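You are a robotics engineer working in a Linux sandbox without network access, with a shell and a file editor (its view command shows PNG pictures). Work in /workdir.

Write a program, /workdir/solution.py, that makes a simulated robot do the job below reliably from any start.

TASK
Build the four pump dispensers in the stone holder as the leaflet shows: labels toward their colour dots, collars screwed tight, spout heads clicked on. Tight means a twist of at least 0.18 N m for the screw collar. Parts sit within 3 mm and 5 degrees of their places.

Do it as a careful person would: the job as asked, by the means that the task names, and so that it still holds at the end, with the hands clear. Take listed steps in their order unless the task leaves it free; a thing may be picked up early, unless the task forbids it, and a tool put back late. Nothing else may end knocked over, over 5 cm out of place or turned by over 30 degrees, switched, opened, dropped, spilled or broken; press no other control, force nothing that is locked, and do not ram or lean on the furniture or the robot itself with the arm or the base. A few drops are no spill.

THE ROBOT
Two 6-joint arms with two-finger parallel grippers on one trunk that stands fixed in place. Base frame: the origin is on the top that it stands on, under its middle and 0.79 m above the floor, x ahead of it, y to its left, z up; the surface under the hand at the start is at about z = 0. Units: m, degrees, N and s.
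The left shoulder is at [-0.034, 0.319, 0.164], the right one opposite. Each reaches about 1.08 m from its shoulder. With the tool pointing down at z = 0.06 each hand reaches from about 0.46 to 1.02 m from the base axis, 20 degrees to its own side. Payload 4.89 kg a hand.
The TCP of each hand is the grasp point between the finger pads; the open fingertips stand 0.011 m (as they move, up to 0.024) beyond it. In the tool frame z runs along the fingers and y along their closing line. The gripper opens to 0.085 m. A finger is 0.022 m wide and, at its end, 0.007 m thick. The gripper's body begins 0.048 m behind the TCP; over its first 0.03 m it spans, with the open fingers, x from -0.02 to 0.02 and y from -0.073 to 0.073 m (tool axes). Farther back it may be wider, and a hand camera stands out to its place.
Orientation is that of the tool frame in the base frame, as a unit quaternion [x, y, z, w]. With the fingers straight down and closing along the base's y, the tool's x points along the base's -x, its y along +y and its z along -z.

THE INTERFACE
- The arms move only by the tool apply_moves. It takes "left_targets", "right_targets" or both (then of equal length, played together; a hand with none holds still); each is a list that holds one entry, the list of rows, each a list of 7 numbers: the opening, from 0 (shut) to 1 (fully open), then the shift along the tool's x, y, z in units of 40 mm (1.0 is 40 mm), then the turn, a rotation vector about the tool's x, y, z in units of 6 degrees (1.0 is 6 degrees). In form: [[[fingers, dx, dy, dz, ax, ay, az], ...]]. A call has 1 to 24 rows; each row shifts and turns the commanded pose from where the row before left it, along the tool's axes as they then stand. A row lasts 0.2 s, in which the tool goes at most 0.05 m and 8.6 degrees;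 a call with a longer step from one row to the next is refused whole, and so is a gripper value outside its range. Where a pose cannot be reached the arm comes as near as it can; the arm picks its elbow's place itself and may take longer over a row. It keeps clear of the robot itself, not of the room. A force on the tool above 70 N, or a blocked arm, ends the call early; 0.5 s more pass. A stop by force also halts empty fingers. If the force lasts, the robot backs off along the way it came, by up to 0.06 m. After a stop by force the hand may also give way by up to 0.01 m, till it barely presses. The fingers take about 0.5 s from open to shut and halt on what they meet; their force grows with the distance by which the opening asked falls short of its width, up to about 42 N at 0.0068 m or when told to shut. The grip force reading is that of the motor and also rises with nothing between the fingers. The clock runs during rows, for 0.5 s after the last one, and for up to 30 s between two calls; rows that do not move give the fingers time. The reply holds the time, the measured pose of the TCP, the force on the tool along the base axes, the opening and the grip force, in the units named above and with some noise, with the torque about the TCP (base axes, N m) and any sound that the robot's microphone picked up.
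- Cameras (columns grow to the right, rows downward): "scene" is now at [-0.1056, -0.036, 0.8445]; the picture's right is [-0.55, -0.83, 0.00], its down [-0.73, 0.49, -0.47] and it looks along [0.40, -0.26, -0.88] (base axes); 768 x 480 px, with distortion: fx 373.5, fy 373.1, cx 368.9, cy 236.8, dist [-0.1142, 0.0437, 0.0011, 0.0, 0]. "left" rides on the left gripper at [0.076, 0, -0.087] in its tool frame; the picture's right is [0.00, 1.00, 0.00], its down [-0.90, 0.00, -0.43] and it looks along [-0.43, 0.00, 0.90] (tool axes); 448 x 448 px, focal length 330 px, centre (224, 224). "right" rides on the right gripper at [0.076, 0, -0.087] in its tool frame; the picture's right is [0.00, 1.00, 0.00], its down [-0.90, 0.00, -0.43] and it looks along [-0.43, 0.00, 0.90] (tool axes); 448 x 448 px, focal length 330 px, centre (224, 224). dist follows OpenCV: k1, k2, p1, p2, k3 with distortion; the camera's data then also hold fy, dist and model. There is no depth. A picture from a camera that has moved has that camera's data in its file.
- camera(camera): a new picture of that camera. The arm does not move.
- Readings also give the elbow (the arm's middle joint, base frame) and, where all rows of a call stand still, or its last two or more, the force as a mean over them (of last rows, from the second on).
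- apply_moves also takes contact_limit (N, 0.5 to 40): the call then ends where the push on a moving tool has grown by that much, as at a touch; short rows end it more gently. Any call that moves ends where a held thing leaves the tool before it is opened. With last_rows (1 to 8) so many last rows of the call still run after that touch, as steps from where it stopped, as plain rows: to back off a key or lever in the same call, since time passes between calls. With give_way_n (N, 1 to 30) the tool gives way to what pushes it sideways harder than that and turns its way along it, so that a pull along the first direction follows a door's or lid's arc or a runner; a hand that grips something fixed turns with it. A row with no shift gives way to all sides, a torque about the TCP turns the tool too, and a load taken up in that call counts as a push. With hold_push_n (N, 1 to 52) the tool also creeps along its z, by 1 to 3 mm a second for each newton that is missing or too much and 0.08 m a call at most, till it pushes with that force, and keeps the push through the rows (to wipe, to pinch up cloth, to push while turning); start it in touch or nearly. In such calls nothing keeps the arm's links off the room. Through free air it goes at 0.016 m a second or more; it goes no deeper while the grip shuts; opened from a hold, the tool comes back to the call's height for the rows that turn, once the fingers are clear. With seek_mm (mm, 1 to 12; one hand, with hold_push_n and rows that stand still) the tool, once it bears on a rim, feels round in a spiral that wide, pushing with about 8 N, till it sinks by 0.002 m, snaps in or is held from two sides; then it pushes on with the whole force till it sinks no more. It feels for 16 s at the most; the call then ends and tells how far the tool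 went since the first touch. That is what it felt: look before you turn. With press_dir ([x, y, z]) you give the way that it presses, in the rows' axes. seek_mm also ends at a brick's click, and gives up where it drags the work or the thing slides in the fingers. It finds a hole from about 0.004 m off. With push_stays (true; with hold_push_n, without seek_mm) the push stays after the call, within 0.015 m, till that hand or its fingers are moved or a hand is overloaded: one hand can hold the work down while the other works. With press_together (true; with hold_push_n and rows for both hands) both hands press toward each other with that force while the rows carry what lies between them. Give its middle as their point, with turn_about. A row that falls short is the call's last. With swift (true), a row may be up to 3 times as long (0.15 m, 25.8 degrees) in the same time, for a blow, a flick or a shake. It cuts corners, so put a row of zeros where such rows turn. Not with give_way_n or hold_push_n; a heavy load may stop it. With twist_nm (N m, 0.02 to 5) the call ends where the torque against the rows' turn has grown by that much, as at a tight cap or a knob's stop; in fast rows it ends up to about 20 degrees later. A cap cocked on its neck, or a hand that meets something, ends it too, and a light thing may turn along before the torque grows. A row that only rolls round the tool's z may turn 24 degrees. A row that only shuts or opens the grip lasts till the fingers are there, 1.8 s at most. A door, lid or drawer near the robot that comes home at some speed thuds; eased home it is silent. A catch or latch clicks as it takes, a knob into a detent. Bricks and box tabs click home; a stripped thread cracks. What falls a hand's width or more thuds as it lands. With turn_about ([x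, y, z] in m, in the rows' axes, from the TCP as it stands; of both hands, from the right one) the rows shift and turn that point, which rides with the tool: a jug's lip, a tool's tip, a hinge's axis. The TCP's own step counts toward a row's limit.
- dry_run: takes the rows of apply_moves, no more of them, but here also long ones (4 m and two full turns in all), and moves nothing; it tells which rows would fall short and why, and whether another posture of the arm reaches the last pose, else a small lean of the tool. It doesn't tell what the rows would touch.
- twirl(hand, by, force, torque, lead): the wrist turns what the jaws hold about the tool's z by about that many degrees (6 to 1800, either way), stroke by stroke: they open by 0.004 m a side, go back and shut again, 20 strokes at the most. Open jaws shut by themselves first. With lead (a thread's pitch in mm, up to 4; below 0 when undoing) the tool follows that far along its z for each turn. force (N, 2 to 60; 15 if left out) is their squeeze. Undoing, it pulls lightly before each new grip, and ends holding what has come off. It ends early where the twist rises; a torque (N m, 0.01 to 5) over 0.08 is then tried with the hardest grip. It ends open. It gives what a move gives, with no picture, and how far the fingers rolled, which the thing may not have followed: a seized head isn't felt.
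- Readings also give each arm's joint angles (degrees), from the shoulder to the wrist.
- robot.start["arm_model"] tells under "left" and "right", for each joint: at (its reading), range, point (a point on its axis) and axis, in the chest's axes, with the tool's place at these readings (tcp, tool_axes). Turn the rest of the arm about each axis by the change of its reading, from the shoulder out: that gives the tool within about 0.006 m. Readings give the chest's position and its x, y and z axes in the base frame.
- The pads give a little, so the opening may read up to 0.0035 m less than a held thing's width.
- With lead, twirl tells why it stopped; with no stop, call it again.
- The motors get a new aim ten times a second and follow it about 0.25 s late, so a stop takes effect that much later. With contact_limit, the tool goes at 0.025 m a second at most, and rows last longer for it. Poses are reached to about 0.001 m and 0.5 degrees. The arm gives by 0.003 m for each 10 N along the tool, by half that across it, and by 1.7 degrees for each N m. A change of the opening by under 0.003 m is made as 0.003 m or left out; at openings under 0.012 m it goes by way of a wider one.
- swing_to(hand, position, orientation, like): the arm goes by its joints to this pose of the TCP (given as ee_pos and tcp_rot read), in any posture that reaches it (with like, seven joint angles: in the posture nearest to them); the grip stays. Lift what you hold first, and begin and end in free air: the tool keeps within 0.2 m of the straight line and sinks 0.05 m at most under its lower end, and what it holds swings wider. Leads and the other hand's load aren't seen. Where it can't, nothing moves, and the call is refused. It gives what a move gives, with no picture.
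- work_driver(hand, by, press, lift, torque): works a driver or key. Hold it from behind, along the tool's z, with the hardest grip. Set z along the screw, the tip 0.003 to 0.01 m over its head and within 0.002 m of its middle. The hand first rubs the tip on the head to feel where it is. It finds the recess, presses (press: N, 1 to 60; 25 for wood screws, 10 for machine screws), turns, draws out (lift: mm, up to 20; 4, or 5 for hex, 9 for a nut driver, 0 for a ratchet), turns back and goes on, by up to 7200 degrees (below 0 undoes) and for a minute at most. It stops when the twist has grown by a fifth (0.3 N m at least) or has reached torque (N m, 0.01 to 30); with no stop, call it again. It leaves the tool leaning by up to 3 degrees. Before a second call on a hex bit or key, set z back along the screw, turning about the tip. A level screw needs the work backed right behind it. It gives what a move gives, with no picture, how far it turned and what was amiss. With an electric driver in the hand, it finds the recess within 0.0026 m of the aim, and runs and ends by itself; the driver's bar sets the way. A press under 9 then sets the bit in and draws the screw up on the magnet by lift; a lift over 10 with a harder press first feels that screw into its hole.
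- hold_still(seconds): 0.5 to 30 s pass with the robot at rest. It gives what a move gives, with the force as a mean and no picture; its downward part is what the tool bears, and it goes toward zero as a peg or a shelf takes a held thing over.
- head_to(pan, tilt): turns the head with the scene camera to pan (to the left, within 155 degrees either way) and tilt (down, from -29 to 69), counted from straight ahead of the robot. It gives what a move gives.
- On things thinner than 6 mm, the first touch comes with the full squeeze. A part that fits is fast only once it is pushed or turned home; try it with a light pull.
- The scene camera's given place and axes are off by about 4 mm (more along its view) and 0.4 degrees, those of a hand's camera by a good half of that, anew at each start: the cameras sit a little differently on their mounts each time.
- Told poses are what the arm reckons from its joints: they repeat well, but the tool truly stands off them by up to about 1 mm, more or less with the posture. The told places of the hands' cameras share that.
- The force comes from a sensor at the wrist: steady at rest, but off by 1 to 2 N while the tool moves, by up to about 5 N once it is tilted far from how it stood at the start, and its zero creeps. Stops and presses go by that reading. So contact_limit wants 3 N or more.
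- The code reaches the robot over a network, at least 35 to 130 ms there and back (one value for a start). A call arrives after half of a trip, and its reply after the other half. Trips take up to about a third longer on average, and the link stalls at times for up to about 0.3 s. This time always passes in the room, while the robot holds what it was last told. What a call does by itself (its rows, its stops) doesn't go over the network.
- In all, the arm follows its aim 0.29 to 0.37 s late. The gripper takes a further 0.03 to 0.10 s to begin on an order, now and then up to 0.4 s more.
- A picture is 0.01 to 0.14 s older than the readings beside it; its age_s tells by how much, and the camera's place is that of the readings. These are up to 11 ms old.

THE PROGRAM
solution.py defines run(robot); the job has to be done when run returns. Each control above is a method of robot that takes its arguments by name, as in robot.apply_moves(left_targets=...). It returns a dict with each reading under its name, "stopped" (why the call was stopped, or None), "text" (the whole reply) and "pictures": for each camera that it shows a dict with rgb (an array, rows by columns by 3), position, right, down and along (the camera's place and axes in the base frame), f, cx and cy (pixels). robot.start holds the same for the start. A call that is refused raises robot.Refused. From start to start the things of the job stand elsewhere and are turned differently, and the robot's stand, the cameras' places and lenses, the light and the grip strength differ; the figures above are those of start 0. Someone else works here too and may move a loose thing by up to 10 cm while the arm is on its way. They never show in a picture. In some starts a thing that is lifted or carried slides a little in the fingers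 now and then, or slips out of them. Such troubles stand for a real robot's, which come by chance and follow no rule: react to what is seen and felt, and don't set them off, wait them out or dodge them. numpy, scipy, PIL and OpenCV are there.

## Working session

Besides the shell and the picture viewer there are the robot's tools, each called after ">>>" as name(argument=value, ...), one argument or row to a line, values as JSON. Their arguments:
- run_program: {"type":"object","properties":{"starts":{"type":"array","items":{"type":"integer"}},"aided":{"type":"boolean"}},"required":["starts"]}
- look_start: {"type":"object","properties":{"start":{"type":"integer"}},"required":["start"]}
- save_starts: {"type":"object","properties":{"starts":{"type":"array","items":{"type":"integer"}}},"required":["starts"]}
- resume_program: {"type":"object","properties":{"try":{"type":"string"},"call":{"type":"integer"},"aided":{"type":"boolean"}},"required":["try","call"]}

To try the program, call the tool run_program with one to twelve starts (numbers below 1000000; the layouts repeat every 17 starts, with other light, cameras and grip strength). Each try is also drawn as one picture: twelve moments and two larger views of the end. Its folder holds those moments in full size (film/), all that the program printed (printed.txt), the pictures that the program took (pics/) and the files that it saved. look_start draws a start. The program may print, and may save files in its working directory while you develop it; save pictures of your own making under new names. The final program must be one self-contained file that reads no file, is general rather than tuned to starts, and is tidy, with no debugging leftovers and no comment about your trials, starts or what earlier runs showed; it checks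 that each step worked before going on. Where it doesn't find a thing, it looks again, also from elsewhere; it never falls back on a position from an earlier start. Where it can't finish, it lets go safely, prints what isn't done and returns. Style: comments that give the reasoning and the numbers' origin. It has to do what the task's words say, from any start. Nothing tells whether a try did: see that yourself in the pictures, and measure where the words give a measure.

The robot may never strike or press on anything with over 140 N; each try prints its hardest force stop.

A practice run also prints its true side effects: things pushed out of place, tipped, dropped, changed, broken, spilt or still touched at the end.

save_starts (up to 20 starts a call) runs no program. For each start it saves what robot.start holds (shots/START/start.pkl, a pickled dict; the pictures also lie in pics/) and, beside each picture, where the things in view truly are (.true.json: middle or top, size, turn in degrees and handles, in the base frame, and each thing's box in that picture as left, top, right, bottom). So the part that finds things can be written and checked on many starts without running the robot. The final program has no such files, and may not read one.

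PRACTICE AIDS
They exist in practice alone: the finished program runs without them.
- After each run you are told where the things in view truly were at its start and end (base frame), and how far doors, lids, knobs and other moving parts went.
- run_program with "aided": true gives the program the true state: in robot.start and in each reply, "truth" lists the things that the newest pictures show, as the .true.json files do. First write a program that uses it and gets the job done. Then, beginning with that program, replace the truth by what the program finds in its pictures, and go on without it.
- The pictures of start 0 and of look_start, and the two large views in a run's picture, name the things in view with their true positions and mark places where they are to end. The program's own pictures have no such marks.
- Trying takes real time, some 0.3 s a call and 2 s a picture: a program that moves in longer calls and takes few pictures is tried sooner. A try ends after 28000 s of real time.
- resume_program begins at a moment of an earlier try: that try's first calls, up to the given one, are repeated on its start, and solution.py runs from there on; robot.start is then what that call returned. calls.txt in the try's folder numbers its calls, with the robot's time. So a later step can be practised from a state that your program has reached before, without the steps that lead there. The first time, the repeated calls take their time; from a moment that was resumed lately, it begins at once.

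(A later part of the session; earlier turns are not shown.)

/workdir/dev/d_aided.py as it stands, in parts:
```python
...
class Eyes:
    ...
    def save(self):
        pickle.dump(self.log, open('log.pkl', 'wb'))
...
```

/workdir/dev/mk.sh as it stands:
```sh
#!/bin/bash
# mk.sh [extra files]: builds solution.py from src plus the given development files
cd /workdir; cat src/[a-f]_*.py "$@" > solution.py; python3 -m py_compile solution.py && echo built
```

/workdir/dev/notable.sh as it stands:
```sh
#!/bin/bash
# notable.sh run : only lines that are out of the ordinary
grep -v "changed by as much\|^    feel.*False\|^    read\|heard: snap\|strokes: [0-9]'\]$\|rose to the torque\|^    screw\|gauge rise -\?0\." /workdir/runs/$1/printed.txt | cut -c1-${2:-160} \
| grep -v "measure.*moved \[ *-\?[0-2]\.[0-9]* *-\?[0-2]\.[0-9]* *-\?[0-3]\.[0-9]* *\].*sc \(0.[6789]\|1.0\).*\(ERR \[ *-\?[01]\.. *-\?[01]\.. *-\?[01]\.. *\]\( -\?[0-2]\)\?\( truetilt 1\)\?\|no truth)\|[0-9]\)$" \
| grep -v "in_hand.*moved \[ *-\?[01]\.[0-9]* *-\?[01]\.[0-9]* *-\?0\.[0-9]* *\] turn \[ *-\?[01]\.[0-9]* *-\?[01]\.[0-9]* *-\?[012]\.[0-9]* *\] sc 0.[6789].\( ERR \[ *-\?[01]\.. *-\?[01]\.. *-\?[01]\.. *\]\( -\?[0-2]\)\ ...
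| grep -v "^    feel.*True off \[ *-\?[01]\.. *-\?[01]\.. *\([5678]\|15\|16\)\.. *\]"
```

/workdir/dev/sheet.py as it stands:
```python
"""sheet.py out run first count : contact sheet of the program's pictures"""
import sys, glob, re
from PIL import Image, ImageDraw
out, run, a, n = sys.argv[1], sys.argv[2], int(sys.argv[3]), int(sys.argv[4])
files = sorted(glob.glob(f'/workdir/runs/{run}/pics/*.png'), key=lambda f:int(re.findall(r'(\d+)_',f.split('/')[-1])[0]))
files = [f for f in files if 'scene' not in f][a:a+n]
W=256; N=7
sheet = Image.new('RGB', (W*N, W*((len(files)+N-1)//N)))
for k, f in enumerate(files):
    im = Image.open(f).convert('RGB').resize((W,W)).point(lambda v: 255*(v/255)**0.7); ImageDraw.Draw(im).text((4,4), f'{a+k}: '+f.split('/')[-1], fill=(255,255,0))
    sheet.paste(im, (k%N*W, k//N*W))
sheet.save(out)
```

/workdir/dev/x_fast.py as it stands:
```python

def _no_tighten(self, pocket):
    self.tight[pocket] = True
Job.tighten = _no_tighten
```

View /workdir/tmp/s2.png

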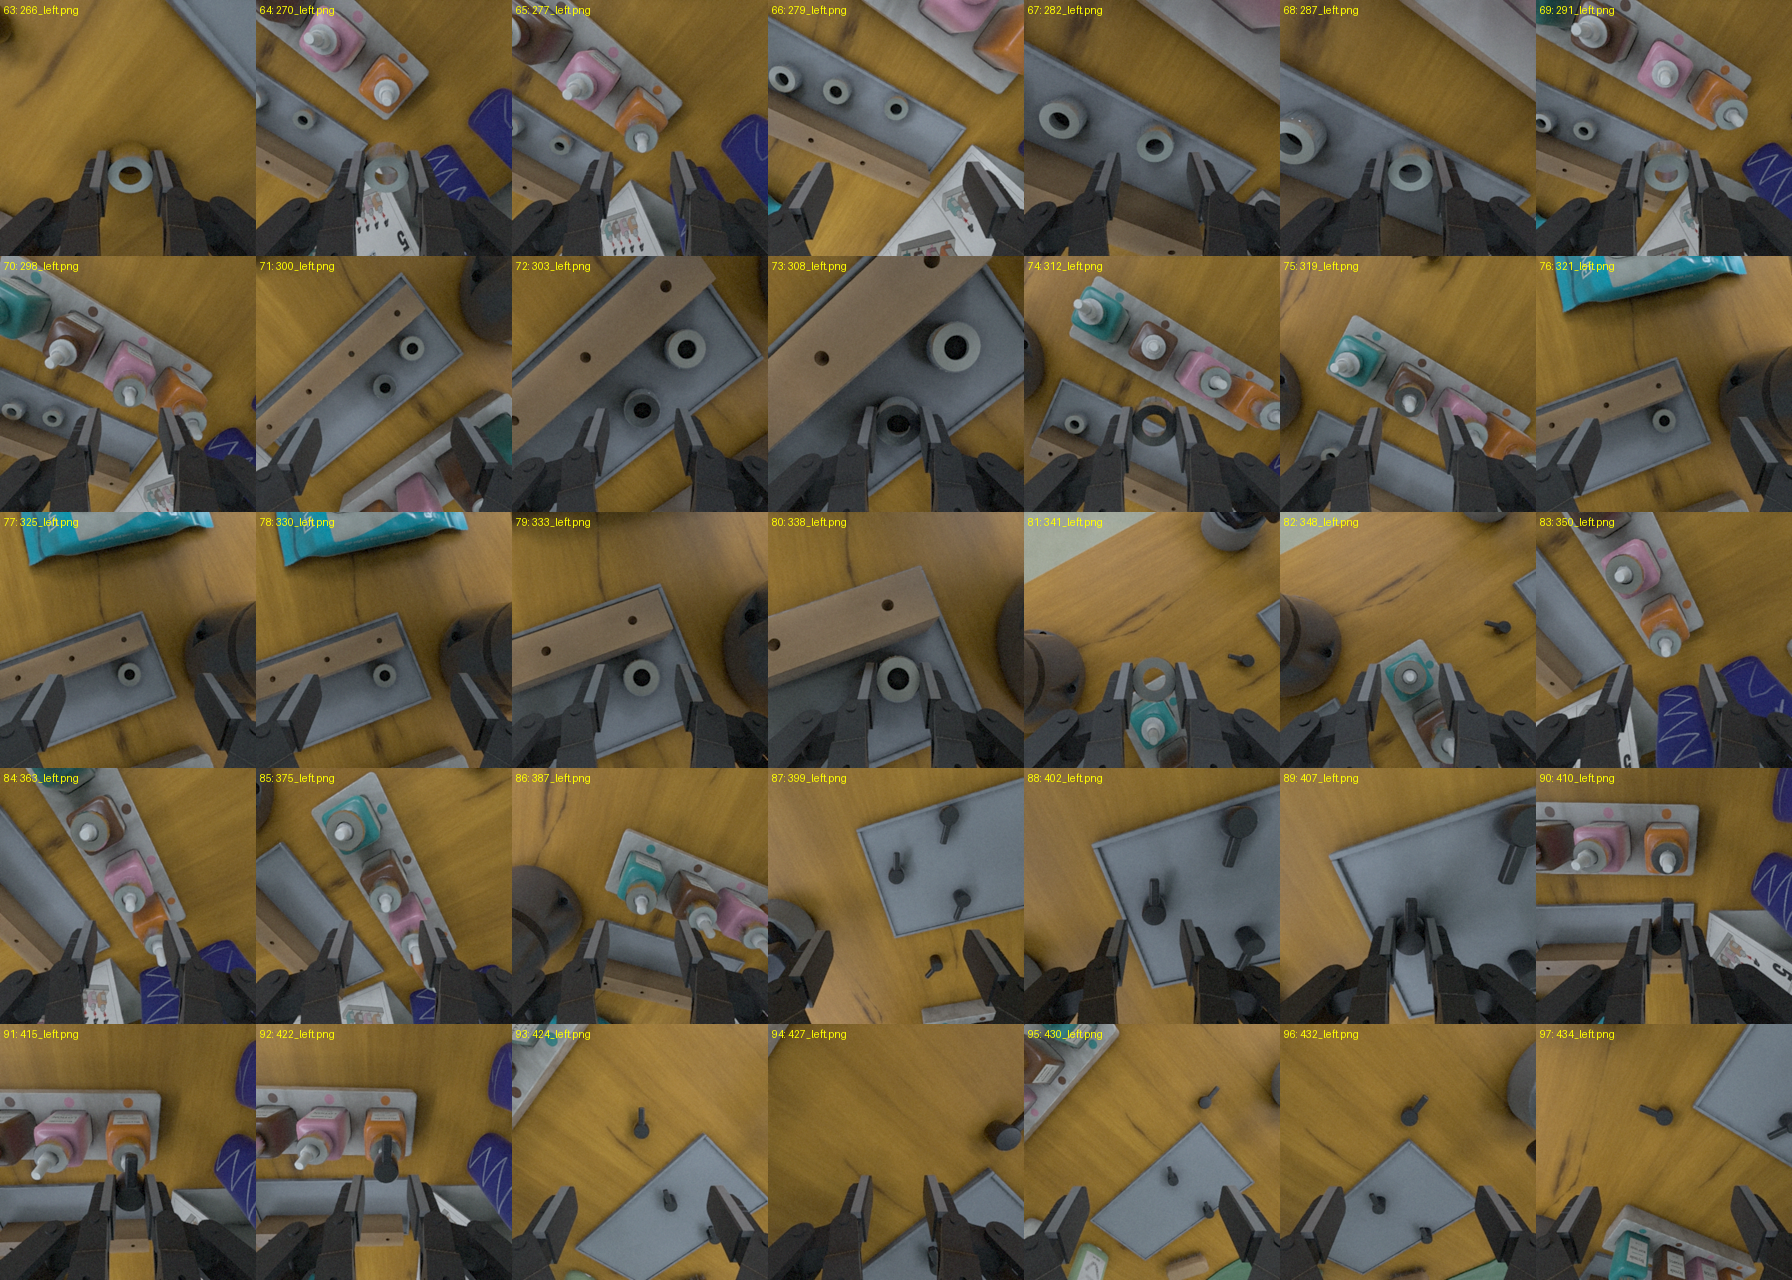

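```bash
cd /workdir; dev/mk.sh dev/trace.py dev/x_fast.py
```

```text
built
```

>>> run_program(
  starts=[104,109,105,106],
  aided=true,
)

```text
start 104: the program ran to its end; ended at 746 s after 368 calls; force stops 0; side effects: none; picture: runs/037_start104/film.png
truly, at the start (base frame, m): stone holder middle [0.275, -0.221, 0.016], turned -175.0 degrees; square bottle middle [0.42, -0.021, 0.053], turned -90.0 degrees; square bottle middle [0.282, 0.123, 0.047], turned -180.0 degrees; square bottle middle [0.42, 0.057, 0.053], turned -90.0 degrees; square bottle middle [0.343, -0.021, 0.053], turned -90.0 degrees; dip tube pump middle [0.272, -0.493, 0.06], turned -90.0 degrees; dip tube pump middle [0.338, -0.493, 0.06], turned -90.0 degrees; dip tube pump middle [0.404, -0.493, 0.06], turned -90.0 degrees; spout head middle [0.2, 0.108, 0.01], turned -45.0 degrees; screw collar middle [0.289, -0.436, 0.015], turned -164.0 degrees; spout head middle [0.262, 0.004, 0.016], turned -88.0 degrees; screw collar middle [0.352, -0.574, 0.009], turned -79.0 degrees; spout head middle [0.177, 0.032, 0.016], turned -73.0 degrees; screw collar middle [0.404, -0.435, 0.015], turned -90.0 degrees; spout head middle [0.232, -0.106, 0.01], turned 61.0 degrees; flip lid middle [0.535, 0.002, 0.179], turned to -0.0 degrees (shut 0.0, open 150.0)
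truly, at the end (base frame, m): stone holder middle [0.275, -0.221, 0.016], turned -175.0 degrees; square bottle middle [0.376, -0.212, 0.057], turned -175.0 degrees; square bottle middle [0.308, -0.219, 0.057], turned -175.0 degrees; square bottle middle [0.241, -0.224, 0.057], turned -174.0 degrees; square bottle middle [0.172, -0.23, 0.057], turned -176.0 degrees; screw collar middle [0.172, -0.23, 0.108], turned -107.0 degrees; spout head middle [0.375, -0.202, 0.133], turned -175.0 degrees; screw collar middle [0.241, -0.224, 0.108], turned 161.0 degrees; spout head middle [0.24, -0.215, 0.133], turned -175.0 degrees; screw collar middle [0.376, -0.212, 0.108], turned -14.0 degrees; spout head middle [0.308, -0.209, 0.133], turned -175.0 degrees; screw collar middle [0.308, -0.219, 0.108], turned -2.0 degrees; spout head middle [0.171, -0.22, 0.133], turned -174.0 degrees; spray bottle middle [0.6, 0.5, 0.135], turned -75.0 degrees; face cloth middle [0.341, 0.409, 0.003], its own corners [[0.178, 0.559, 0.004], [0.191, 0.257, 0.004], [0.495, 0.265, 0.003], [0.481, 0.566, 0.006]], 100% lying open; nail brush middle [0.4, 0.17, 0.017], turned -20.0 degrees
truly, parts that move: flip lid turns from 0 (shut) to 150 (open) degrees: -0 at the start, -0 to -0 on the way, -0 at the end; spray bottle trigger turns from 0 (shut) to 20 (open) degrees: -0 at the start, -0 to -0 on the way, -0 at the end
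.1  0.4] w 36.4
    in_hand pic82 moved [-0.  -0.  -0.1] turn [ 0.   0.8 -0.7] sc 0.74 ERR [-0.1 -0.   0. ] 0
    in_hand pic83 moved [ 0.  -0.  -0.2] turn [-0.   0.3  0.4] sc 0.79 ERR [ 0.2  0.2 -0.9] -0 truetilt 1
    measure pic[83] pump moved [-0.6  0.   0. ] 0 sc 0.70 ERR [-1.1 -0.2 -0. ]
    feel #323 t672 False off [ 0.3 -0.5  0.4] f [ 0.2  0.1 -0.3] w 19.9
    in_hand pic84 moved [-0.  -0.  -0.1] turn [ 0.1  0.3 -0.5] sc 0.73 ERR [-0.5 -0.6 -0.9] -0 truetilt 1
    feel #326 t675 False off [0.5 0.2 0. ] f [ 0.4  0.2 -0.2] w 19.9
    feel #328 t677 True off [-0.1 -0.3 15. ] f [ 0.7  0.3 -1. ] w 19.9
      #329 t679 apply_moves ['heard: snap']
    feel #329 t679 True off [0.7 0.3 7.7] f [ 0.  -0.2  1.7] w 19.9
    measure pic[85] head moved [0.3 0.6 0. ] -1 sc 0.77 ERR [-0.5  0.3 -0.5] -1 truetilt 1
PICK #332 t682 right head [ 223.3 -101.3   -0.2] y61 heading 151 lean 0 cost 3 -> 3 head [ 172.2 -230.1  122.5] y-175 cpu 188 real 866
    measure pic[86] head moved [-0.5  0.1  0.2] 1 sc 0.86 ERR [-0.4 -0.   0. ] 1
    feel #335 t692 False off [0.8 0.1 0.6] f [ 0.4 -0.1 -0.3] w 35.7
    measure pic[86, 87] head moved [ 0.1 -0.1 -0. ] -0 sc 0.84 ERR [-0.3 -0.1 -0. ] 0
    feel #338 t696 False off [-0.   0.3  0.2] f [0.4 0.  0. ] w 35.7
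    feel #339 t697 False off [-0.   0.3  0.3] f [ 0.3 -0.1  0.1] w 35.7
    in_hand pic88 moved [-0.3  0.1 -0. ] turn [ 0.5  1.6 32.3] sc 0.66 ERR [-4.2 -4.  -0.5] -31
    in_hand pic89 moved [ 0. -0.  0.] turn [ 0.7 -0.2 24.2] sc 0.89 ERR [ 9.5  1.  -0.3] -55 truetilt 2
    measure pic[89] pump moved [-2.8  0.5  0. ] 0 sc 0.82 ERR [-0.6 -0.3 -0. ]
    feel #346 t712 False off [-0.2 -0.2 -0.4] f [ 0.3 -0.1  0.3] w 19.9
    in_hand pic90 moved [-0. -0.  0.] turn [-0.   0.1  0.2] sc 0.88 ERR [ 8.3  4.5 -1.3] -55 truetilt 1
    feel #349 t715 False off [0.8 0.4 0.1] f [ 0.5 -0.4 -0.5] w 19.9
    feel #351 t718 True off [ 0.4  0.1 16.4] f [ 0.2  0.2 -0.4] w 19.9
      #352 t720 apply_moves ['heard: snap']
    feel #352 t720 True off [0.5 0.4 7.5] f [0.4 0.  0.3] w 19.9
    measure pic[91] head moved [0.4 0.5 0. ] 24 sc 0.66 ERR [ 4.   4.  -0.5] -32 truetilt 1
STRAIGHTEN #355 t722 head [ 171.8 -229.8  122.5] y-151
    measure pic[92] head moved [-0.2  0.2  0. ] 32 sc 0.90 ERR [-0.1  0.4 -0.5] -1 truetilt 1
    feel #358 t729 False off [ 0.6 -0.  -0.1] f [ 0.4  0.2 -0.3] w 36.0
    measure pic[93] head moved [ 0.1 -0.5  0. ] 1 sc 0.83 ERR [-0.4 -0.1 -0.5] -0 truetilt 1
All four dispensers are built.
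END #368 t746 cpu 196 real 943

start 109: the program ran to its end; ended at 921 s after 397 calls; force stops 0; side effects: none; picture: runs/037_start109/film.png
truly, at the start (base frame, m): stone holder middle [0.299, -0.296, 0.016], turned 178.0 degrees; square bottle middle [0.417, -0.022, 0.053], turned -91.0 degrees; square bottle middle [0.341, 0.057, 0.053], turned -91.0 degrees; square bottle middle [0.418, 0.056, 0.053], turned -91.0 degrees; square bottle middle [0.34, -0.021, 0.053], turned -91.0 degrees; dip tube pump middle [0.338, -0.493, 0.06], turned -90.0 degrees; dip tube pump middle [0.404, -0.493, 0.06], turned -90.0 degrees; spout head middle [0.264, 0.077, 0.016], turned -25.0 degrees; screw collar middle [0.272, -0.435, 0.015], turned -90.0 degrees; spout head middle [0.206, -0.136, 0.01], turned -47.0 degrees; screw collar middle [0.338, -0.547, 0.009], turned 79.0 degrees; spout head middle [0.197, 0.047, 0.016], turned 163.0 degrees; screw collar middle [0.344, -0.419, 0.015], turned 50.0 degrees; spout head middle [0.264, -0.029, 0.016], turned -28.0 degrees; bottle cap middle [0.556, -0.359, 0.185], turned -102.0 degrees; flip lid middle [0.535, 0.002, 0.179], turned to -0.0 degrees (shut 0.0, open 150.0)
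truly, at the end (base frame, m): stone holder middle [0.299, -0.296, 0.016], turned 178.0 degrees; square bottle middle [0.402, -0.299, 0.057], turned 178.0 degrees; square bottle middle [0.333, -0.297, 0.057], turned 177.0 degrees; square bottle middle [0.266, -0.295, 0.057], turned 178.0 degrees; square bottle middle [0.198, -0.293, 0.057], turned 178.0 degrees; dip tube pump middle [0.266, -0.296, 0.084], turned -171.0 degrees; screw collar middle [0.198, -0.293, 0.108], turned -8.0 degrees; spout head middle [0.267, -0.286, 0.133], turned 178.0 degrees; screw collar middle [0.266, -0.295, 0.108], turned 159.0 degrees; spout head middle [0.334, -0.288, 0.133], turned 178.0 degrees; screw collar middle [0.402, -0.299, 0.108], turned 166.0 degrees; spout head middle [0.403, -0.29, 0.133], turned 177.0 degrees; screw collar middle [0.333, -0.297, 0.108], turned 46.0 degrees; spout head middle [0.199, -0.282, 0.133], turned 178.0 degrees; spray bottle middle [0.6, 0.5, 0.135], turned -75.0 degrees; face cloth middle [0.341, 0.409, 0.003], its own corners [[0.178, 0.559, 0.004], [0.191, 0.257, 0.004], [0.495, 0.265, 0.003], [0.481, 0.567, 0.006]], 100% lying open
truly, parts that move: flip lid turns from 0 (shut) to 150 (open) degrees: -0 at the start, -0 to -0 on the way, -0 at the end
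.3  122.5] y178 cpu 240 real 995
    measure pic[91] head moved [-0.3  1.1  0.6] -1 sc 0.75 ERR [0.7 0.3 0. ] 0
    feel #350 t833 False off [-0.3  1.1 -0.7] f [-0.2  0.6  0. ] w 35.9
    measure pic[91, 92] head moved [-0.1 -0.2  0. ] -0 sc 0.70 ERR [0.5 0.  0. ] 0
    feel #353 t837 False off [-0.   0.4 -0.2] f [ 0.   0.6 -0.3] w 35.9
    feel #355 t841 False off [-0.2 -0.5 -0.3] f [-0.2  1.   0. ] w 35.9
    in_hand pic93 moved [-0.3 -0.3 -0.1] turn [0.1 0.8 1.3] sc 0.73 ERR [ 0.   0.2 -0.4] -0 truetilt 1
    in_hand pic94 moved [-0.2  0.  -0.1] turn [ 0.4  0.5 -0.3] sc 0.68 ERR [ 0.1 -0.5  0. ] 0 truetilt 2
    measure pic[94] pump moved [-0.4  0.   0. ] 0 sc 0.71 ERR [ 0.7 -0.3 -0. ]
    feel #362 t856 False off [ 1.  -0.7  0.8] f [0.6 0.6 0. ] w 19.9
    in_hand pic95 moved [-0.1 -0.  -0. ] turn [ 0.3 -0.2  0. ] sc 0.67 ERR [-0.  -0.6 -0.4] -0 truetilt 2
    feel #365 t860 False off [ 0.1 -0.2 -0.4] f [ 0.7  0.7 -0.2] w 19.9
    feel #367 t863 True off [ 0.4  0.2 15.9] f [ 0.3  0.2 -0.5] w 19.9
      #368 t864 apply_moves ['heard: snap']
    feel #368 t864 False off [-0.4 -0.8  7.9] f [ 0.6  1.8 13.7] w 19.9
    measure pic[96] head moved [-0.3 -0.   0. ] 0 sc 0.76 ERR [-0.2 -0.4 -0.5] -0 truetilt 1
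PICK #371 t867 left head [269.3 -21.2   5.1] y-28 heading 242 lean 0 cost 3 -> 3 head [ 198.  -292.7  122.5] y178 cpu 249 real 1053
    measure pic[97] head moved [-0.5  1.2  0.9] -0 sc 0.74 (no truth)
    feel #374 t880 False off [ 0.1 -0.1 -0.2] f [-0.3  0.6 -0.4] w 35.5
    measure pic[97, 98] head moved [ 0.1 -0.  -0. ] -0 sc 0.70 (no truth)
    feel #376 t883 False off [0.6 0.6 0. ] f [ 0.5  1.2 -0.1] w 35.5
    feel #378 t886 False off [-0.2 -0.4 -0.4] f [0.  0.3 0. ] w 35.5
    in_hand pic99 moved [-0.  -0.1 -0.1] turn [ 0.2  0.7 -1.9] sc 0.69 (no truth)
    in_hand pic100 moved [ 0.  -0.  -0.1] turn [ 0.   0.2 -0.2] sc 0.75 (no truth)
    measure pic[100] pump moved [-0.7  1.8  0. ] 0 sc 0.74 ERR [ 0.6 -0.6 -0. ]
    feel #385 t902 False off [ 0.3 -0.5  0.8] f [-0.3  0.5 -0.5] w 19.9
    in_hand pic101 moved [-0.  0. -0.] turn [-0.   0.1 -0. ] sc 0.75 (no truth)
    feel #388 t906 False off [ 0.3 -0.8 -0.3] f [ 0.2  0.5 -0.6] w 19.9
    feel #390 t908 True off [ 0.1 -0.  15.7] f [ 0.1 -0.3 -0.7] w 19.9
      #391 t910 apply_moves ['heard: snap']
    feel #391 t910 True off [ 0.  -0.1  7.8] f [-0.2  0.6  1.3] w 19.9
    measure pic[102] head moved [ 0.  -0.3  0. ] -0 sc 0.82 (no truth)
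All four dispensers are built.
END #397 t921 cpu 256 real 1112

start 105: the program ran to its end; ended at 760 s after 372 calls; force stops 0; side effects: none; picture: runs/037_start105/film.png
truly, at the start (base frame, m): stone holder middle [0.29, -0.13, 0.016], turned -90.0 degrees; square bottle middle [0.411, 0.082, 0.053], turned -89.0 degrees; square bottle middle [0.332, 0.158, 0.053], turned -89.0 degrees; square bottle middle [0.409, 0.16, 0.053], turned -89.0 degrees; square bottle middle [0.334, 0.08, 0.053], turned -89.0 degrees; dip tube pump middle [0.338, -0.393, 0.06], turned -90.0 degrees; dip tube pump middle [0.404, -0.393, 0.06], turned -90.0 degrees; spout head middle [0.254, 0.187, 0.016], turned -142.0 degrees; screw collar middle [0.159, -0.284, 0.009], turned -88.0 degrees; spout head middle [0.228, 0.054, 0.016], turned 116.0 degrees; screw collar middle [0.365, -0.473, 0.009], turned -104.0 degrees; spout head middle [0.174, 0.192, 0.016], turned -149.0 degrees; screw collar middle [0.435, -0.476, 0.009], turned 96.0 degrees; spout head middle [0.202, -0.14, 0.01], turned 119.0 degrees; bottle cap middle [0.561, -0.024, 0.15], turned -87.0 degrees; bottle cap middle [0.559, -0.143, 0.185], turned -88.0 degrees
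truly, at the end (base frame, m): stone holder middle [0.29, -0.13, 0.016], turned -90.0 degrees; square bottle middle [0.29, -0.028, 0.057], turned -89.0 degrees; square bottle middle [0.291, -0.096, 0.057], turned -90.0 degrees; square bottle middle [0.289, -0.164, 0.057], turned -90.0 degrees; square bottle middle [0.29, -0.232, 0.057], turned -90.0 degrees; screw collar middle [0.29, -0.232, 0.108], turned 150.0 degrees; spout head middle [0.281, -0.028, 0.133], turned -90.0 degrees; screw collar middle [0.289, -0.164, 0.108], turned -77.0 degrees; spout head middle [0.281, -0.096, 0.133], turned -90.0 degrees; screw collar middle [0.29, -0.028, 0.108], turned -24.0 degrees; spout head middle [0.281, -0.233, 0.133], turned -90.0 degrees; screw collar middle [0.291, -0.096, 0.108], turned 167.0 degrees; spout head middle [0.28, -0.165, 0.133], turned -89.0 degrees; flip lid middle [0.535, 0.102, 0.179], turned to -0.0 degrees (shut 0.0, open 150.0); nail brush middle [0.4, 0.27, 0.017], turned -20.0 degrees; lid middle [0.61, 0.3, 0.048], turned -60.0 degrees
truly, parts that move: flip lid turns from 0 (shut) to 150 (open) degrees: -0 at the start, -0 to -0 on the way, -0 at the end
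  0.  -0. ] turn [ 0.1 -0.1  0. ] sc 0.85 (no truth)
    feel #327 t672 False off [-0.1  0.6  0.6] f [-0.3 -0.9  0.2] w 20.0
    feel #329 t674 True off [ 0.3 -0.4 15.5] f [ 0.3 -0.6 -0.8] w 20.0
      #330 t676 apply_moves ['heard: snap']
    feel #330 t676 False off [ 0.4 -0.2  7.8] f [-0.7 -0.3 14.5] w 20.0
    measure pic[84] head moved [ 0.6 -0.4  0. ] 0 sc 0.87 (no truth)
PICK #333 t679 left head [178.5 182.2   6.9] y-149 heading 121 lean 15 cost 13 -> 3 head [ 289.8 -232.   122.5] y-90 cpu 187 real 862
    measure pic[85] head moved [ 0.1  0.4 -0.9] 0 sc 0.68 ERR [-0.6  0.2  0. ] 0
    feel #336 t690 False off [ 0.2  0.5 -0. ] f [-0.2 -1.   0.2] w 35.7
    measure pic[85, 86] head moved [0.1 0.  0. ] 0 sc 0.77 ERR [-0.5  0.2  0. ] 0
    feel #339 t693 False off [-0.4 -0.1 -0.5] f [-0.2 -1.8  0.4] w 35.7
    feel #341 t696 False off [0.4 0.1 0.5] f [-0.7 -1.3  0.8] w 35.7
    in_hand pic87 moved [-0.1  0.3 -0.1] turn [-0.5  0.   1.4] sc 0.75 ERR [-0.1 -0.2 -1.2] -0
    in_hand pic88 moved [ 0.  -0.  -0.6] turn [-0.   0.5 -0.1] sc 0.83 ERR [ 0.1 -0.4 -1.6] -1
    measure pic[88] pump moved [-1.1  0.8  0. ] 0 sc 0.61 ERR [-1.8  0.3 -0. ]
    feel #348 t709 False off [ 0.1  0.  -0.4] f [ 1. -1.  1.] w 20.0
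    in_hand pic89 moved [-0.1  0.  -0.2] turn [ 0.1  0.5 -0.2] sc 0.75 ERR [ 0.4  0.4 -1.5] 0 truetilt 1
    feel #351 t713 False off [ 0.3  0.2 -0.8] f [ 0.2 -1.1  1.1] w 20.0
    feel #353 t715 True off [-0.9  0.2 17.8] f [ 0.2 -0.9  1.6] w 20.0
    feel #354 t716 True off [ 0.8 -0.2 19.8] f [-0.4 -0.7  1.4] w 20.0
      #355 t734 apply_moves ['the left tool went since the first touch: [-0.0019, 0.0004, 0.0002]']
    seek #355 t734 [ 292.  -230.4  163.7]
Once more: a head does not go in.
    in_hand pic90 moved [ 0.  -0.  -0.1] turn [-0.2  0.2  0.2] sc 0.77 ERR [ 0.5  0.7 -1.9] -0 truetilt 1
    measure pic[90] pump moved [ 1.1 -1.1  0. ] 0 sc 0.64 ERR [-0.7  0.2 -0. ]
    feel #360 t741 False off [-0.1 -0.3  0.3] f [ 0.6 -1.   0.7] w 20.0
    in_hand pic91 moved [-0.2  0.   0.3] turn [-0.1  0.3 -0.1] sc 0.82 ERR [-0.  -0.1 -1.4] -0 truetilt 2
    feel #363 t744 False off [-0.5  0.4 -0.5] f [-0.3 -1.1  0.5] w 20.0
    feel #365 t747 True off [ 0.6 -0.  14.8] f [ 0.4 -1.   0.2] w 20.0
      #366 t749 apply_moves ['heard: snap']
    feel #366 t749 False off [-0.2 -0.6  6.8] f [-0.1  1.5 15.3] w 20.0
    measure pic[92] head moved [-0.1 -0.3  0. ] 1 sc 0.66 ERR [-0.8  0.7 -0.5] 1 truetilt 1
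All four dispensers are built.
END #372 t760 cpu 197 real 987

start 106: the program ran to its end; ended at 826 s after 390 calls; force stops 0; side effects: none; picture: runs/037_start106/film.png
truly, at the start (base frame, m): stone holder middle [0.327, -0.336, 0.016], turned 110.0 degrees; square bottle middle [0.42, -0.121, 0.053], turned -90.0 degrees; square bottle middle [0.343, -0.043, 0.053], turned -90.0 degrees; square bottle middle [0.42, -0.043, 0.053], turned -90.0 degrees; square bottle middle [0.324, -0.127, 0.053], turned 54.0 degrees; dip tube pump middle [0.206, -0.593, 0.06], turned -90.0 degrees; dip tube pump middle [0.404, -0.593, 0.06], turned -90.0 degrees; screw collar middle [0.225, -0.654, 0.009], turned -74.0 degrees; spout head middle [0.167, 0.014, 0.01], turned -26.0 degrees; spout head middle [0.258, -0.096, 0.016], turned -109.0 degrees; spout head middle [0.318, 0.013, 0.01], turned 85.0 degrees; screw collar middle [0.343, -0.66, 0.009], turned 167.0 degrees; spout head middle [0.201, -0.121, 0.016], turned -90.0 degrees; flip lid middle [0.535, -0.098, 0.179], turned to -0.0 degrees (shut 0.0, open 150.0); lotion bottle middle [0.535, -0.098, 0.087], turned -90.0 degrees; bottle cap middle [0.561, -0.224, 0.15], turned -87.0 degrees
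truly, at the end (base frame, m): stone holder middle [0.327, -0.336, 0.016], turned 110.0 degrees; square bottle middle [0.362, -0.431, 0.057], turned 110.0 degrees; square bottle middle [0.338, -0.368, 0.057], turned 111.0 degrees; square bottle middle [0.316, -0.303, 0.057], turned 110.0 degrees; square bottle middle [0.292, -0.241, 0.057], turned 112.0 degrees; screw collar middle [0.292, -0.241, 0.108], turned 20.0 degrees; spout head middle [0.348, -0.365, 0.133], turned 110.0 degrees; screw collar middle [0.316, -0.303, 0.108], turned -126.0 degrees; spout head middle [0.302, -0.237, 0.133], turned 110.0 degrees; screw collar middle [0.338, -0.368, 0.108], turned -37.0 degrees; spout head middle [0.372, -0.428, 0.133], turned 110.0 degrees; screw collar middle [0.362, -0.431, 0.108], turned -163.0 degrees; spout head middle [0.326, -0.3, 0.133], turned 111.0 degrees; spray bottle middle [0.6, 0.4, 0.135], turned -75.0 degrees; face cloth middle [0.341, 0.309, 0.003], its own corners [[0.178, 0.459, 0.004], [0.191, 0.157, 0.004], [0.495, 0.165, 0.003], [0.481, 0.466, 0.006]], 100% lying open; sponge middle [0.6, 0.25, 0.016]
truly, parts that move: flip lid turns from 0 (shut) to 150 (open) degrees: -0 at the start, -0 to -0 on the way, -0 at the end; spray bottle trigger turns from 0 (shut) to 20 (open) degrees: -0 at the start, -0 to -0 on the way, -0 at the end; wipes lid turns from 0 (shut) to 172 (open) degrees: 163.2 at the start, 163.2 to 163.2 on the way, 163.2 at the end
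.1 -0.3] 0 truetilt 2
    feel #346 t728 False off [ 0.2 -0.4 -0.1] f [-0.1 -0.5  0.8] w 20.0
    feel #348 t730 True off [-0.8  0.3 19.3] f [-0.3 -0.6  1.9] w 20.0
    feel #349 t732 True off [ 0.4  0.  21.2] f [-0.2 -0.6  2. ] w 20.0
      #350 t749 apply_moves ['the right tool went since the first touch: [-0.0017, 0.0017, 0.0002]']
    seek #350 t749 [ 335.5 -366.2  167.8]
Once more: a head does not go in.
    in_hand pic93 moved [0.1 0.2 0.4] turn [-0.   0.8  0.6] sc 0.68 ERR [0.1 0.4 0.4] -0 truetilt 1
    measure pic[93] pump moved [1.1 0.2 0. ] 0 sc 0.64 ERR [-1.   0.7 -0. ]
    feel #355 t757 False off [-0.2 -0.2 -0.2] f [-0.1 -1.1  1. ] w 20.0
    in_hand pic94 moved [ 0.  -0.1 -0.3] turn [-0.1  0.3 -0.2] sc 0.72 ERR [ 0.1  0.  -0.4] -0 truetilt 2
    feel #357 t759 False off [ 0.1 -0.3  0.3] f [-0.3 -0.7  0.7] w 20.0
    feel #359 t762 True off [ 0.3 -0.1 15.9] f [ 0.  -0.3  0.2] w 20.0
      #360 t763 apply_moves ['heard: snap']
    feel #360 t763 True off [0.4 0.  8.3] f [-0.4 -0.3  2.1] w 20.0
    measure pic[95] head moved [ 0.8 -0.1  0. ] 0 sc 0.66 ERR [ 0.1  0.1 -0.5] 1 truetilt 1
PICK #363 t766 right head [ 210.6 -121.7    6.4] y-90 heading -0 lean 0 cost 3 -> 2 head [ 314.8 -303.9  122.5] y110 cpu 186 real 966
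    measure pic[96] head moved [-0.8  5.  -0.4] -0 sc 0.82 ERR [-0.2  0.4  0. ] -1
    feel #367 t784 False off [0.6 1.  0. ] f [-0.1 -0.3  1.1] w 36.4
    measure pic[96, 97] head moved [ 0.3 -0.2  0. ] 0 sc 0.70 ERR [0.1 0.2 0. ] -0
    feel #370 t788 False off [-0.7 -0.5  0.1] f [-0.1 -0.3  0.9] w 36.4
    feel #372 t791 False off [ 0.3  0.2 -0.1] f [-0.1 -0.2  0.5] w 36.4
    in_hand pic98 moved [-0.8  0.2  0.1] turn [-0.3 -0.2  0.9] sc 0.65 ERR [-0.7 -0.2 -0.9] -0 truetilt 2
    in_hand pic99 moved [-0.4  0.  -0.1] turn [-0.4  1.4 -0. ] sc 0.71 ERR [ 1.  -0.2 -1.6] 0 truetilt 1
    measure pic[99] pump moved [0.7 0.8 0. ] 0 sc 0.63 ERR [ 0.1  0.3 -0. ]
    feel #379 t807 False off [0.1 0.  0.3] f [-0.2 -0.1  0.4] w 20.0
    in_hand pic100 moved [-0.1  0.   0. ] turn [-0.2  0.3  0. ] sc 0.65 ERR [ 0.5 -0.1 -1.7] -0 truetilt 1
    feel #381 t809 False off [0.1 0.  0.3] f [-0.1 -0.4  0.1] w 20.0
    feel #382 t811 True off [ 0.5 -0.1 15.9] f [-0.2  0.   0.3] w 20.0
      #383 t812 apply_moves ['heard: snap']
    feel #383 t812 True off [0.6 0.2 7.3] f [-0.1 -0.3  2. ] w 20.0
    measure pic[101] head moved [-0.2 -0.6  0. ] -0 sc 0.66 ERR [-0.8  0.3 -0.5] -1 truetilt 1
All four dispensers are built.
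END #390 t826 cpu 194 real 1027
```

```bash
cd /workdir; python3 dev/sheet.py tmp/s2.png 037_start104 85 14; python3 - <<'E'
import glob,re
from PIL import Image
files = sorted((f for f in glob.glob('/workdir/runs/037_start104/pics/*.png') if 'scene' not in f), key=lambda f:int(re.findall(r'(\d+)_',f.split('/')[-1])[0]))
sh=Image.new('RGB',(448*4,448*2))
for k,f in enumerate(files[-8:]):
    sh.paste(Image.open(f).convert('RGB').point(lambda v:255*(v/255)**0.6),(k%4*448,k//4*448))
sh.save('/workdir/tmp/s2.png'); print(files[-8:])
E
dev/notable.sh 037_start109 | sed -n '/collar/,$p' | grep -B4 -A3 "Trouble" | cut -c1-330; grep -n "does not get" -B4 runs/037_start109/printed.txt | cut -c1-420; cat dev/trace.py
```

```text
['/workdir/runs/037_start104/pics/375_right.png', '/workdir/runs/037_start104/pics/378_right.png', '/workdir/runs/037_start104/pics/383_right.png', '/workdir/runs/037_start104/pics/386_right.png', '/workdir/runs/037_start104/pics/390_right.png', '/workdir/runs/037_start104/pics/397_right.png', '/workdir/runs/037_start104/pics/399_right.png', '/workdir/runs/037_start104/pics/408_right.png']


# ===== development trace: not part of the final program =====
import pickle as _pickle, time as _time, inspect as _inspect
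np.set_printoptions(precision=1, suppress=True, linewidth=220)
_LOG, _NAMES = [], {'stone holder': 'holder', 'square bottle': 'bottle', 'dip tube pump': 'pump', 'screw collar': 'collar', 'spout head': 'head'}
_S = {'job': None, 'truth': [], 't0': _time.time(), 'c0': _time.process_time()}
class _Robot:
    def __init__(s, robot): s.r = robot; s.start = robot.start; s.Refused = robot.Refused; s.calls = 0; s.time = 0
    def __getattr__(s, name):
        def call(**k):
            s.calls += 1
            d = getattr(s.r, name)(**k)
            s.time = d.get('time', s.time)
            if name == 'camera': _S['truth'] = d.get('truth', [])
            else:
                extra = [l[:110] for l in d['text'].split('\n') if l and not l.startswith(('left_', 'right_', 'chest', 'head pan', 'time')) and 'joints allow' not in l and 'stops so far' not in l and 'changed by as much' not in l]
                if d.get('stopped') and 'changed by as much' not in str(d['stopped']): extra.append(str(d['stopped'])[:150])
                if extra: print('      #%d t%.0f %s %s' % (s.calls, s.time, name, extra))
            return d
        return call
def _tag(): return '#%d t%.0f' % (_S['job'].robot.calls, _S['job'].robot.time)
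def _desc(t): return 'None' if t is None else '%s %s y%.0f%s' % (t.kind, t.p * 1e3, t.direction, '' if t.axes[2, 2] > 0.9995 else ' tilt%.0f' % np.degrees(np.arccos(np.clip(t.axes[2, 2], -1, 1))))
def _err(t):
    if t is None: return ''
    c = t.at(0, -0.010 * (t.kind == 'head'), HEIGHT[t.kind] / 2)
    T = [x for x in _S['truth'] if _NAMES.get(x['name']) == t.kind and np.linalg.norm(np.array(x['centre']) - c) < 0.03]
    if not T: return ' (no truth)' if _S['truth'] else ''
    x = min(T, key=lambda x: np.linalg.norm(np.array(x['centre']) - c))
    return ' ERR %s%s%s' % ((c - x['centre']) * 1e3, '' if t.kind in ROUND else ' %.0f' % wrap(t.yaw - x['yaw']), ' truetilt %d' % x['tilt'] if x['tilt'] else '')
def _state(t): return t and dict(kind=t.kind, p=t.p.copy(), axes=t.axes.copy(), pocket=t.pocket, shape=t.shape, fallen=t.fallen)
def _wrap(owner, name, after=None, before=None):
    f = owner[name] if isinstance(owner, dict) else getattr(owner, name)
    def g(*a, **k):
        if before: before(*a, **k)
        t = _time.process_time(); r = f(*a, **k); _S['dt'] = _time.process_time() - t
        if after: after(r, *a, **k)
        return r
    if isinstance(owner, dict): owner[name] = g
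    else: setattr(owner, name, g)
def _took(pic, cam):
    pic.n = len(_LOG); arm = cam.arm
    _LOG.append(dict(cam.data, truth=_S['truth'], hand=arm.hand, tcp=arm.p.copy(), axes=arm.axes.copy(), width=arm.width, q=arm.q.copy(), mount=(cam.place, cam.axes),
                     load=_state(arm.load), things=[_state(t) for t in _S['job'].things()], call=_S['job'].robot.calls, tag=_inspect.stack()[2].function))
_wrap(Camera, 'take', _took)
_G = globals()
_wrap(_G, 'measure', lambda r, t, P, O: print('    measure pic%s %s%s' % ([p.n for p in P], _desc(t) + ' -> NONE' if r is None else '%s moved %s %.0f sc %.2f' % (t.kind, (r.p - t.p) * 1e3, wrap(r.direction - t.direction), P[-1].share_of(r, O)[0]), _err(r or t))))
_wrap(_G, 'in_hand', lambda r, t, P, c: print('    in_hand pic%d %s%s' % (P.n, 'NONE' if r is None else 'moved %s turn %s sc %.2f' % (P.hand[0].axes @ (r.p - t.p) * 1e3, Rotation.from_matrix(r.axes @ t.axes.T).as_rotvec(degrees=True), r.score), _err((r or t).carried_by(P.hand[0].p, P.hand[0].axes)))))
_wrap(_G, 'search', lambda r, poses, P, *a: print('  search %s pic%s %.0fs' % (poses[0].kind, [p.n for p in P], _S['dt']), ''.join('\n      %s sc %.2f' % (_desc(t), t.score) for t in r)))
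_wrap(_G, 'read_bottle', lambda r, b, P, O: print('    read', _desc(b), b.faced, None if b.colour is None else (b.colour * 100).astype(int)))
_wrap(_G, 'read_dots', lambda r, h, P, O: print('    dots', _desc(h), _err(h), None if r is None else (r * 100).astype(int).tolist()))
_wrap(Job, 'examine', lambda r, j, g: print('  EXAMINE', _tag(), _desc(g), '->', r and _desc(j.loose[-1]) + ' fallen %s sc %.2f' % (j.loose[-1].fallen, j.loose[-1].score) + _err(j.loose[-1])))
_wrap(Job, 'fell_home', lambda r, j, k, P: r and print('  FELL HOME', _tag(), k))
_wrap(Job, 'pick', before=lambda j, p: print('PICK', _tag(), p.hand, _desc(p.thing), 'heading %.0f lean %.0f cost %.0f ->' % (p.heading, p.lean, p.cost), p.goal.pocket, _desc(p.goal), 'cpu %.0f real %.0f' % (_time.process_time() - _S['c0'], _time.time() - _S['t0'])))
_wrap(Job, 'straighten', before=lambda j, h: print('STRAIGHTEN', _tag(), _desc(h)))
_wrap(Arm, 'seek', lambda r, a, f: print('    seek', _tag(), a.p * 1e3))
_wrap(Job, 'tighten', before=lambda j, k: print('TIGHTEN', _tag(), k))
_wrap(Job, 'screwing_plan', lambda p, j, c: print('    screw', p and (p.hand, p.heading, round(p.cost))))
_wrap(Job, 'gauge', lambda r, j, a, c, ax: print('    gauge rise %.1f' % ((r - j.home('collar', c.pocket).p[2]) * 1e3)))
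_wrap(Job, 'free_spots', lambda r, j: print('    spots', [(s[:2] * 1e3).astype(int).tolist() for s in r]))
_wrap(Job, 'recover', before=lambda j, t: print('  TIDY', _tag(), j.arms[j.hand].p * 1e3))
_wrap(Job, 'quarter_turn', before=lambda j, a: print('  QUARTER', _tag()))
_wrap(Arm, 'feel', lambda r, a, p, axes, force, o=None: print('    feel %s %s off %s f %s w %.1f' % (_tag(), r, (a.p - p) * 1e3, np.array(a.reply[a.hand + '_wrist_force']), a.width * 1e3)))
_run = run
def run(robot):
    init = Job.__init__
    def hook(j, r): _S['job'] = j; init(j, r); print('cameras', {h: (round(c.score, 2), (c.place - CAMERA_PLACE) * 1e3) for h, c in j.cameras.items()})
    Job.__init__ = hook
    try: _run(_Robot(robot))
    finally:
        _pickle.dump(_LOG, open('log.pkl', 'wb')); print('END', _tag(), 'cpu %.0f real %.0f' % (_time.process_time() - _S['c0'], _time.time() - _S['t0']))
```

View /workdir/tmp/s2.png

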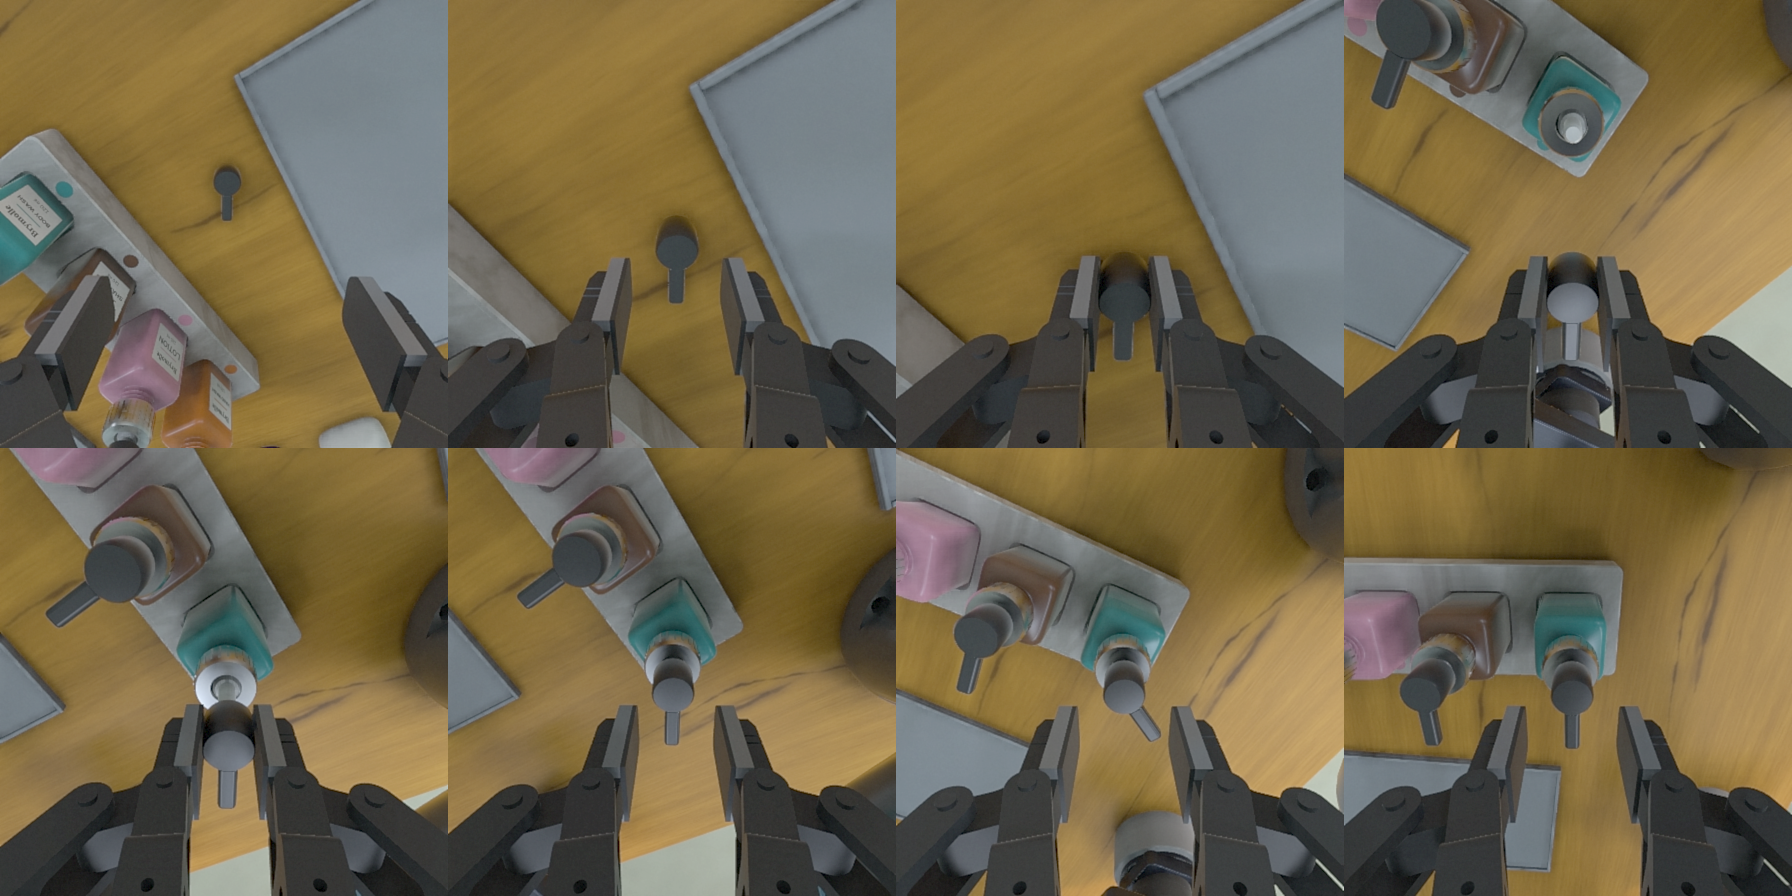

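```bash
cd /workdir; cat dev/logm.py; ls -la runs/*/log.pkl | wc -l; grep -c . runs/037_start109/printed.txt; grep -n "Trouble\|Once\|would" runs/037_start109/printed.txt runs/037_start10[456]/printed.txt | cut -c1-250
```

```text
import sys,pickle,cv2,numpy as np
def sheet(ims,out,cols,scale=1):
    ims=[cv2.resize(i,None,fx=scale,fy=scale,interpolation=cv2.INTER_CUBIC if scale>=1 else cv2.INTER_AREA) for i in ims]
    while len(ims)%cols: ims.append(np.zeros_like(ims[0]))
    cv2.imwrite(out,np.vstack([np.hstack(ims[i:i+cols]) for i in range(0,len(ims),cols)]))
def show(p,label='',gain=None):
    im=p['rgb'][::-1,::-1,::-1].astype(float)
    g=gain or min(3,200/np.percentile(im,97))
    im=np.clip(im*g,0,255).astype(np.uint8).copy(); cv2.putText(im,label,(5,18),0,0.55,(0,255,255),1); return im
if __name__=='__main__':
    L=pickle.load(open(sys.argv[1]+'/log.pkl','rb'))
    sheet([show(L[int(i)],i+' '+L[int(i)]['tag']) for i in sys.argv[4:]],'tmp/m.png',int(sys.argv[2]),float(sys.argv[3]))
38
251
runs/037_start105/printed.txt:238:Once more: a head does not go in.
runs/037_start106/printed.txt:230:Once more: a head does not go in.
```

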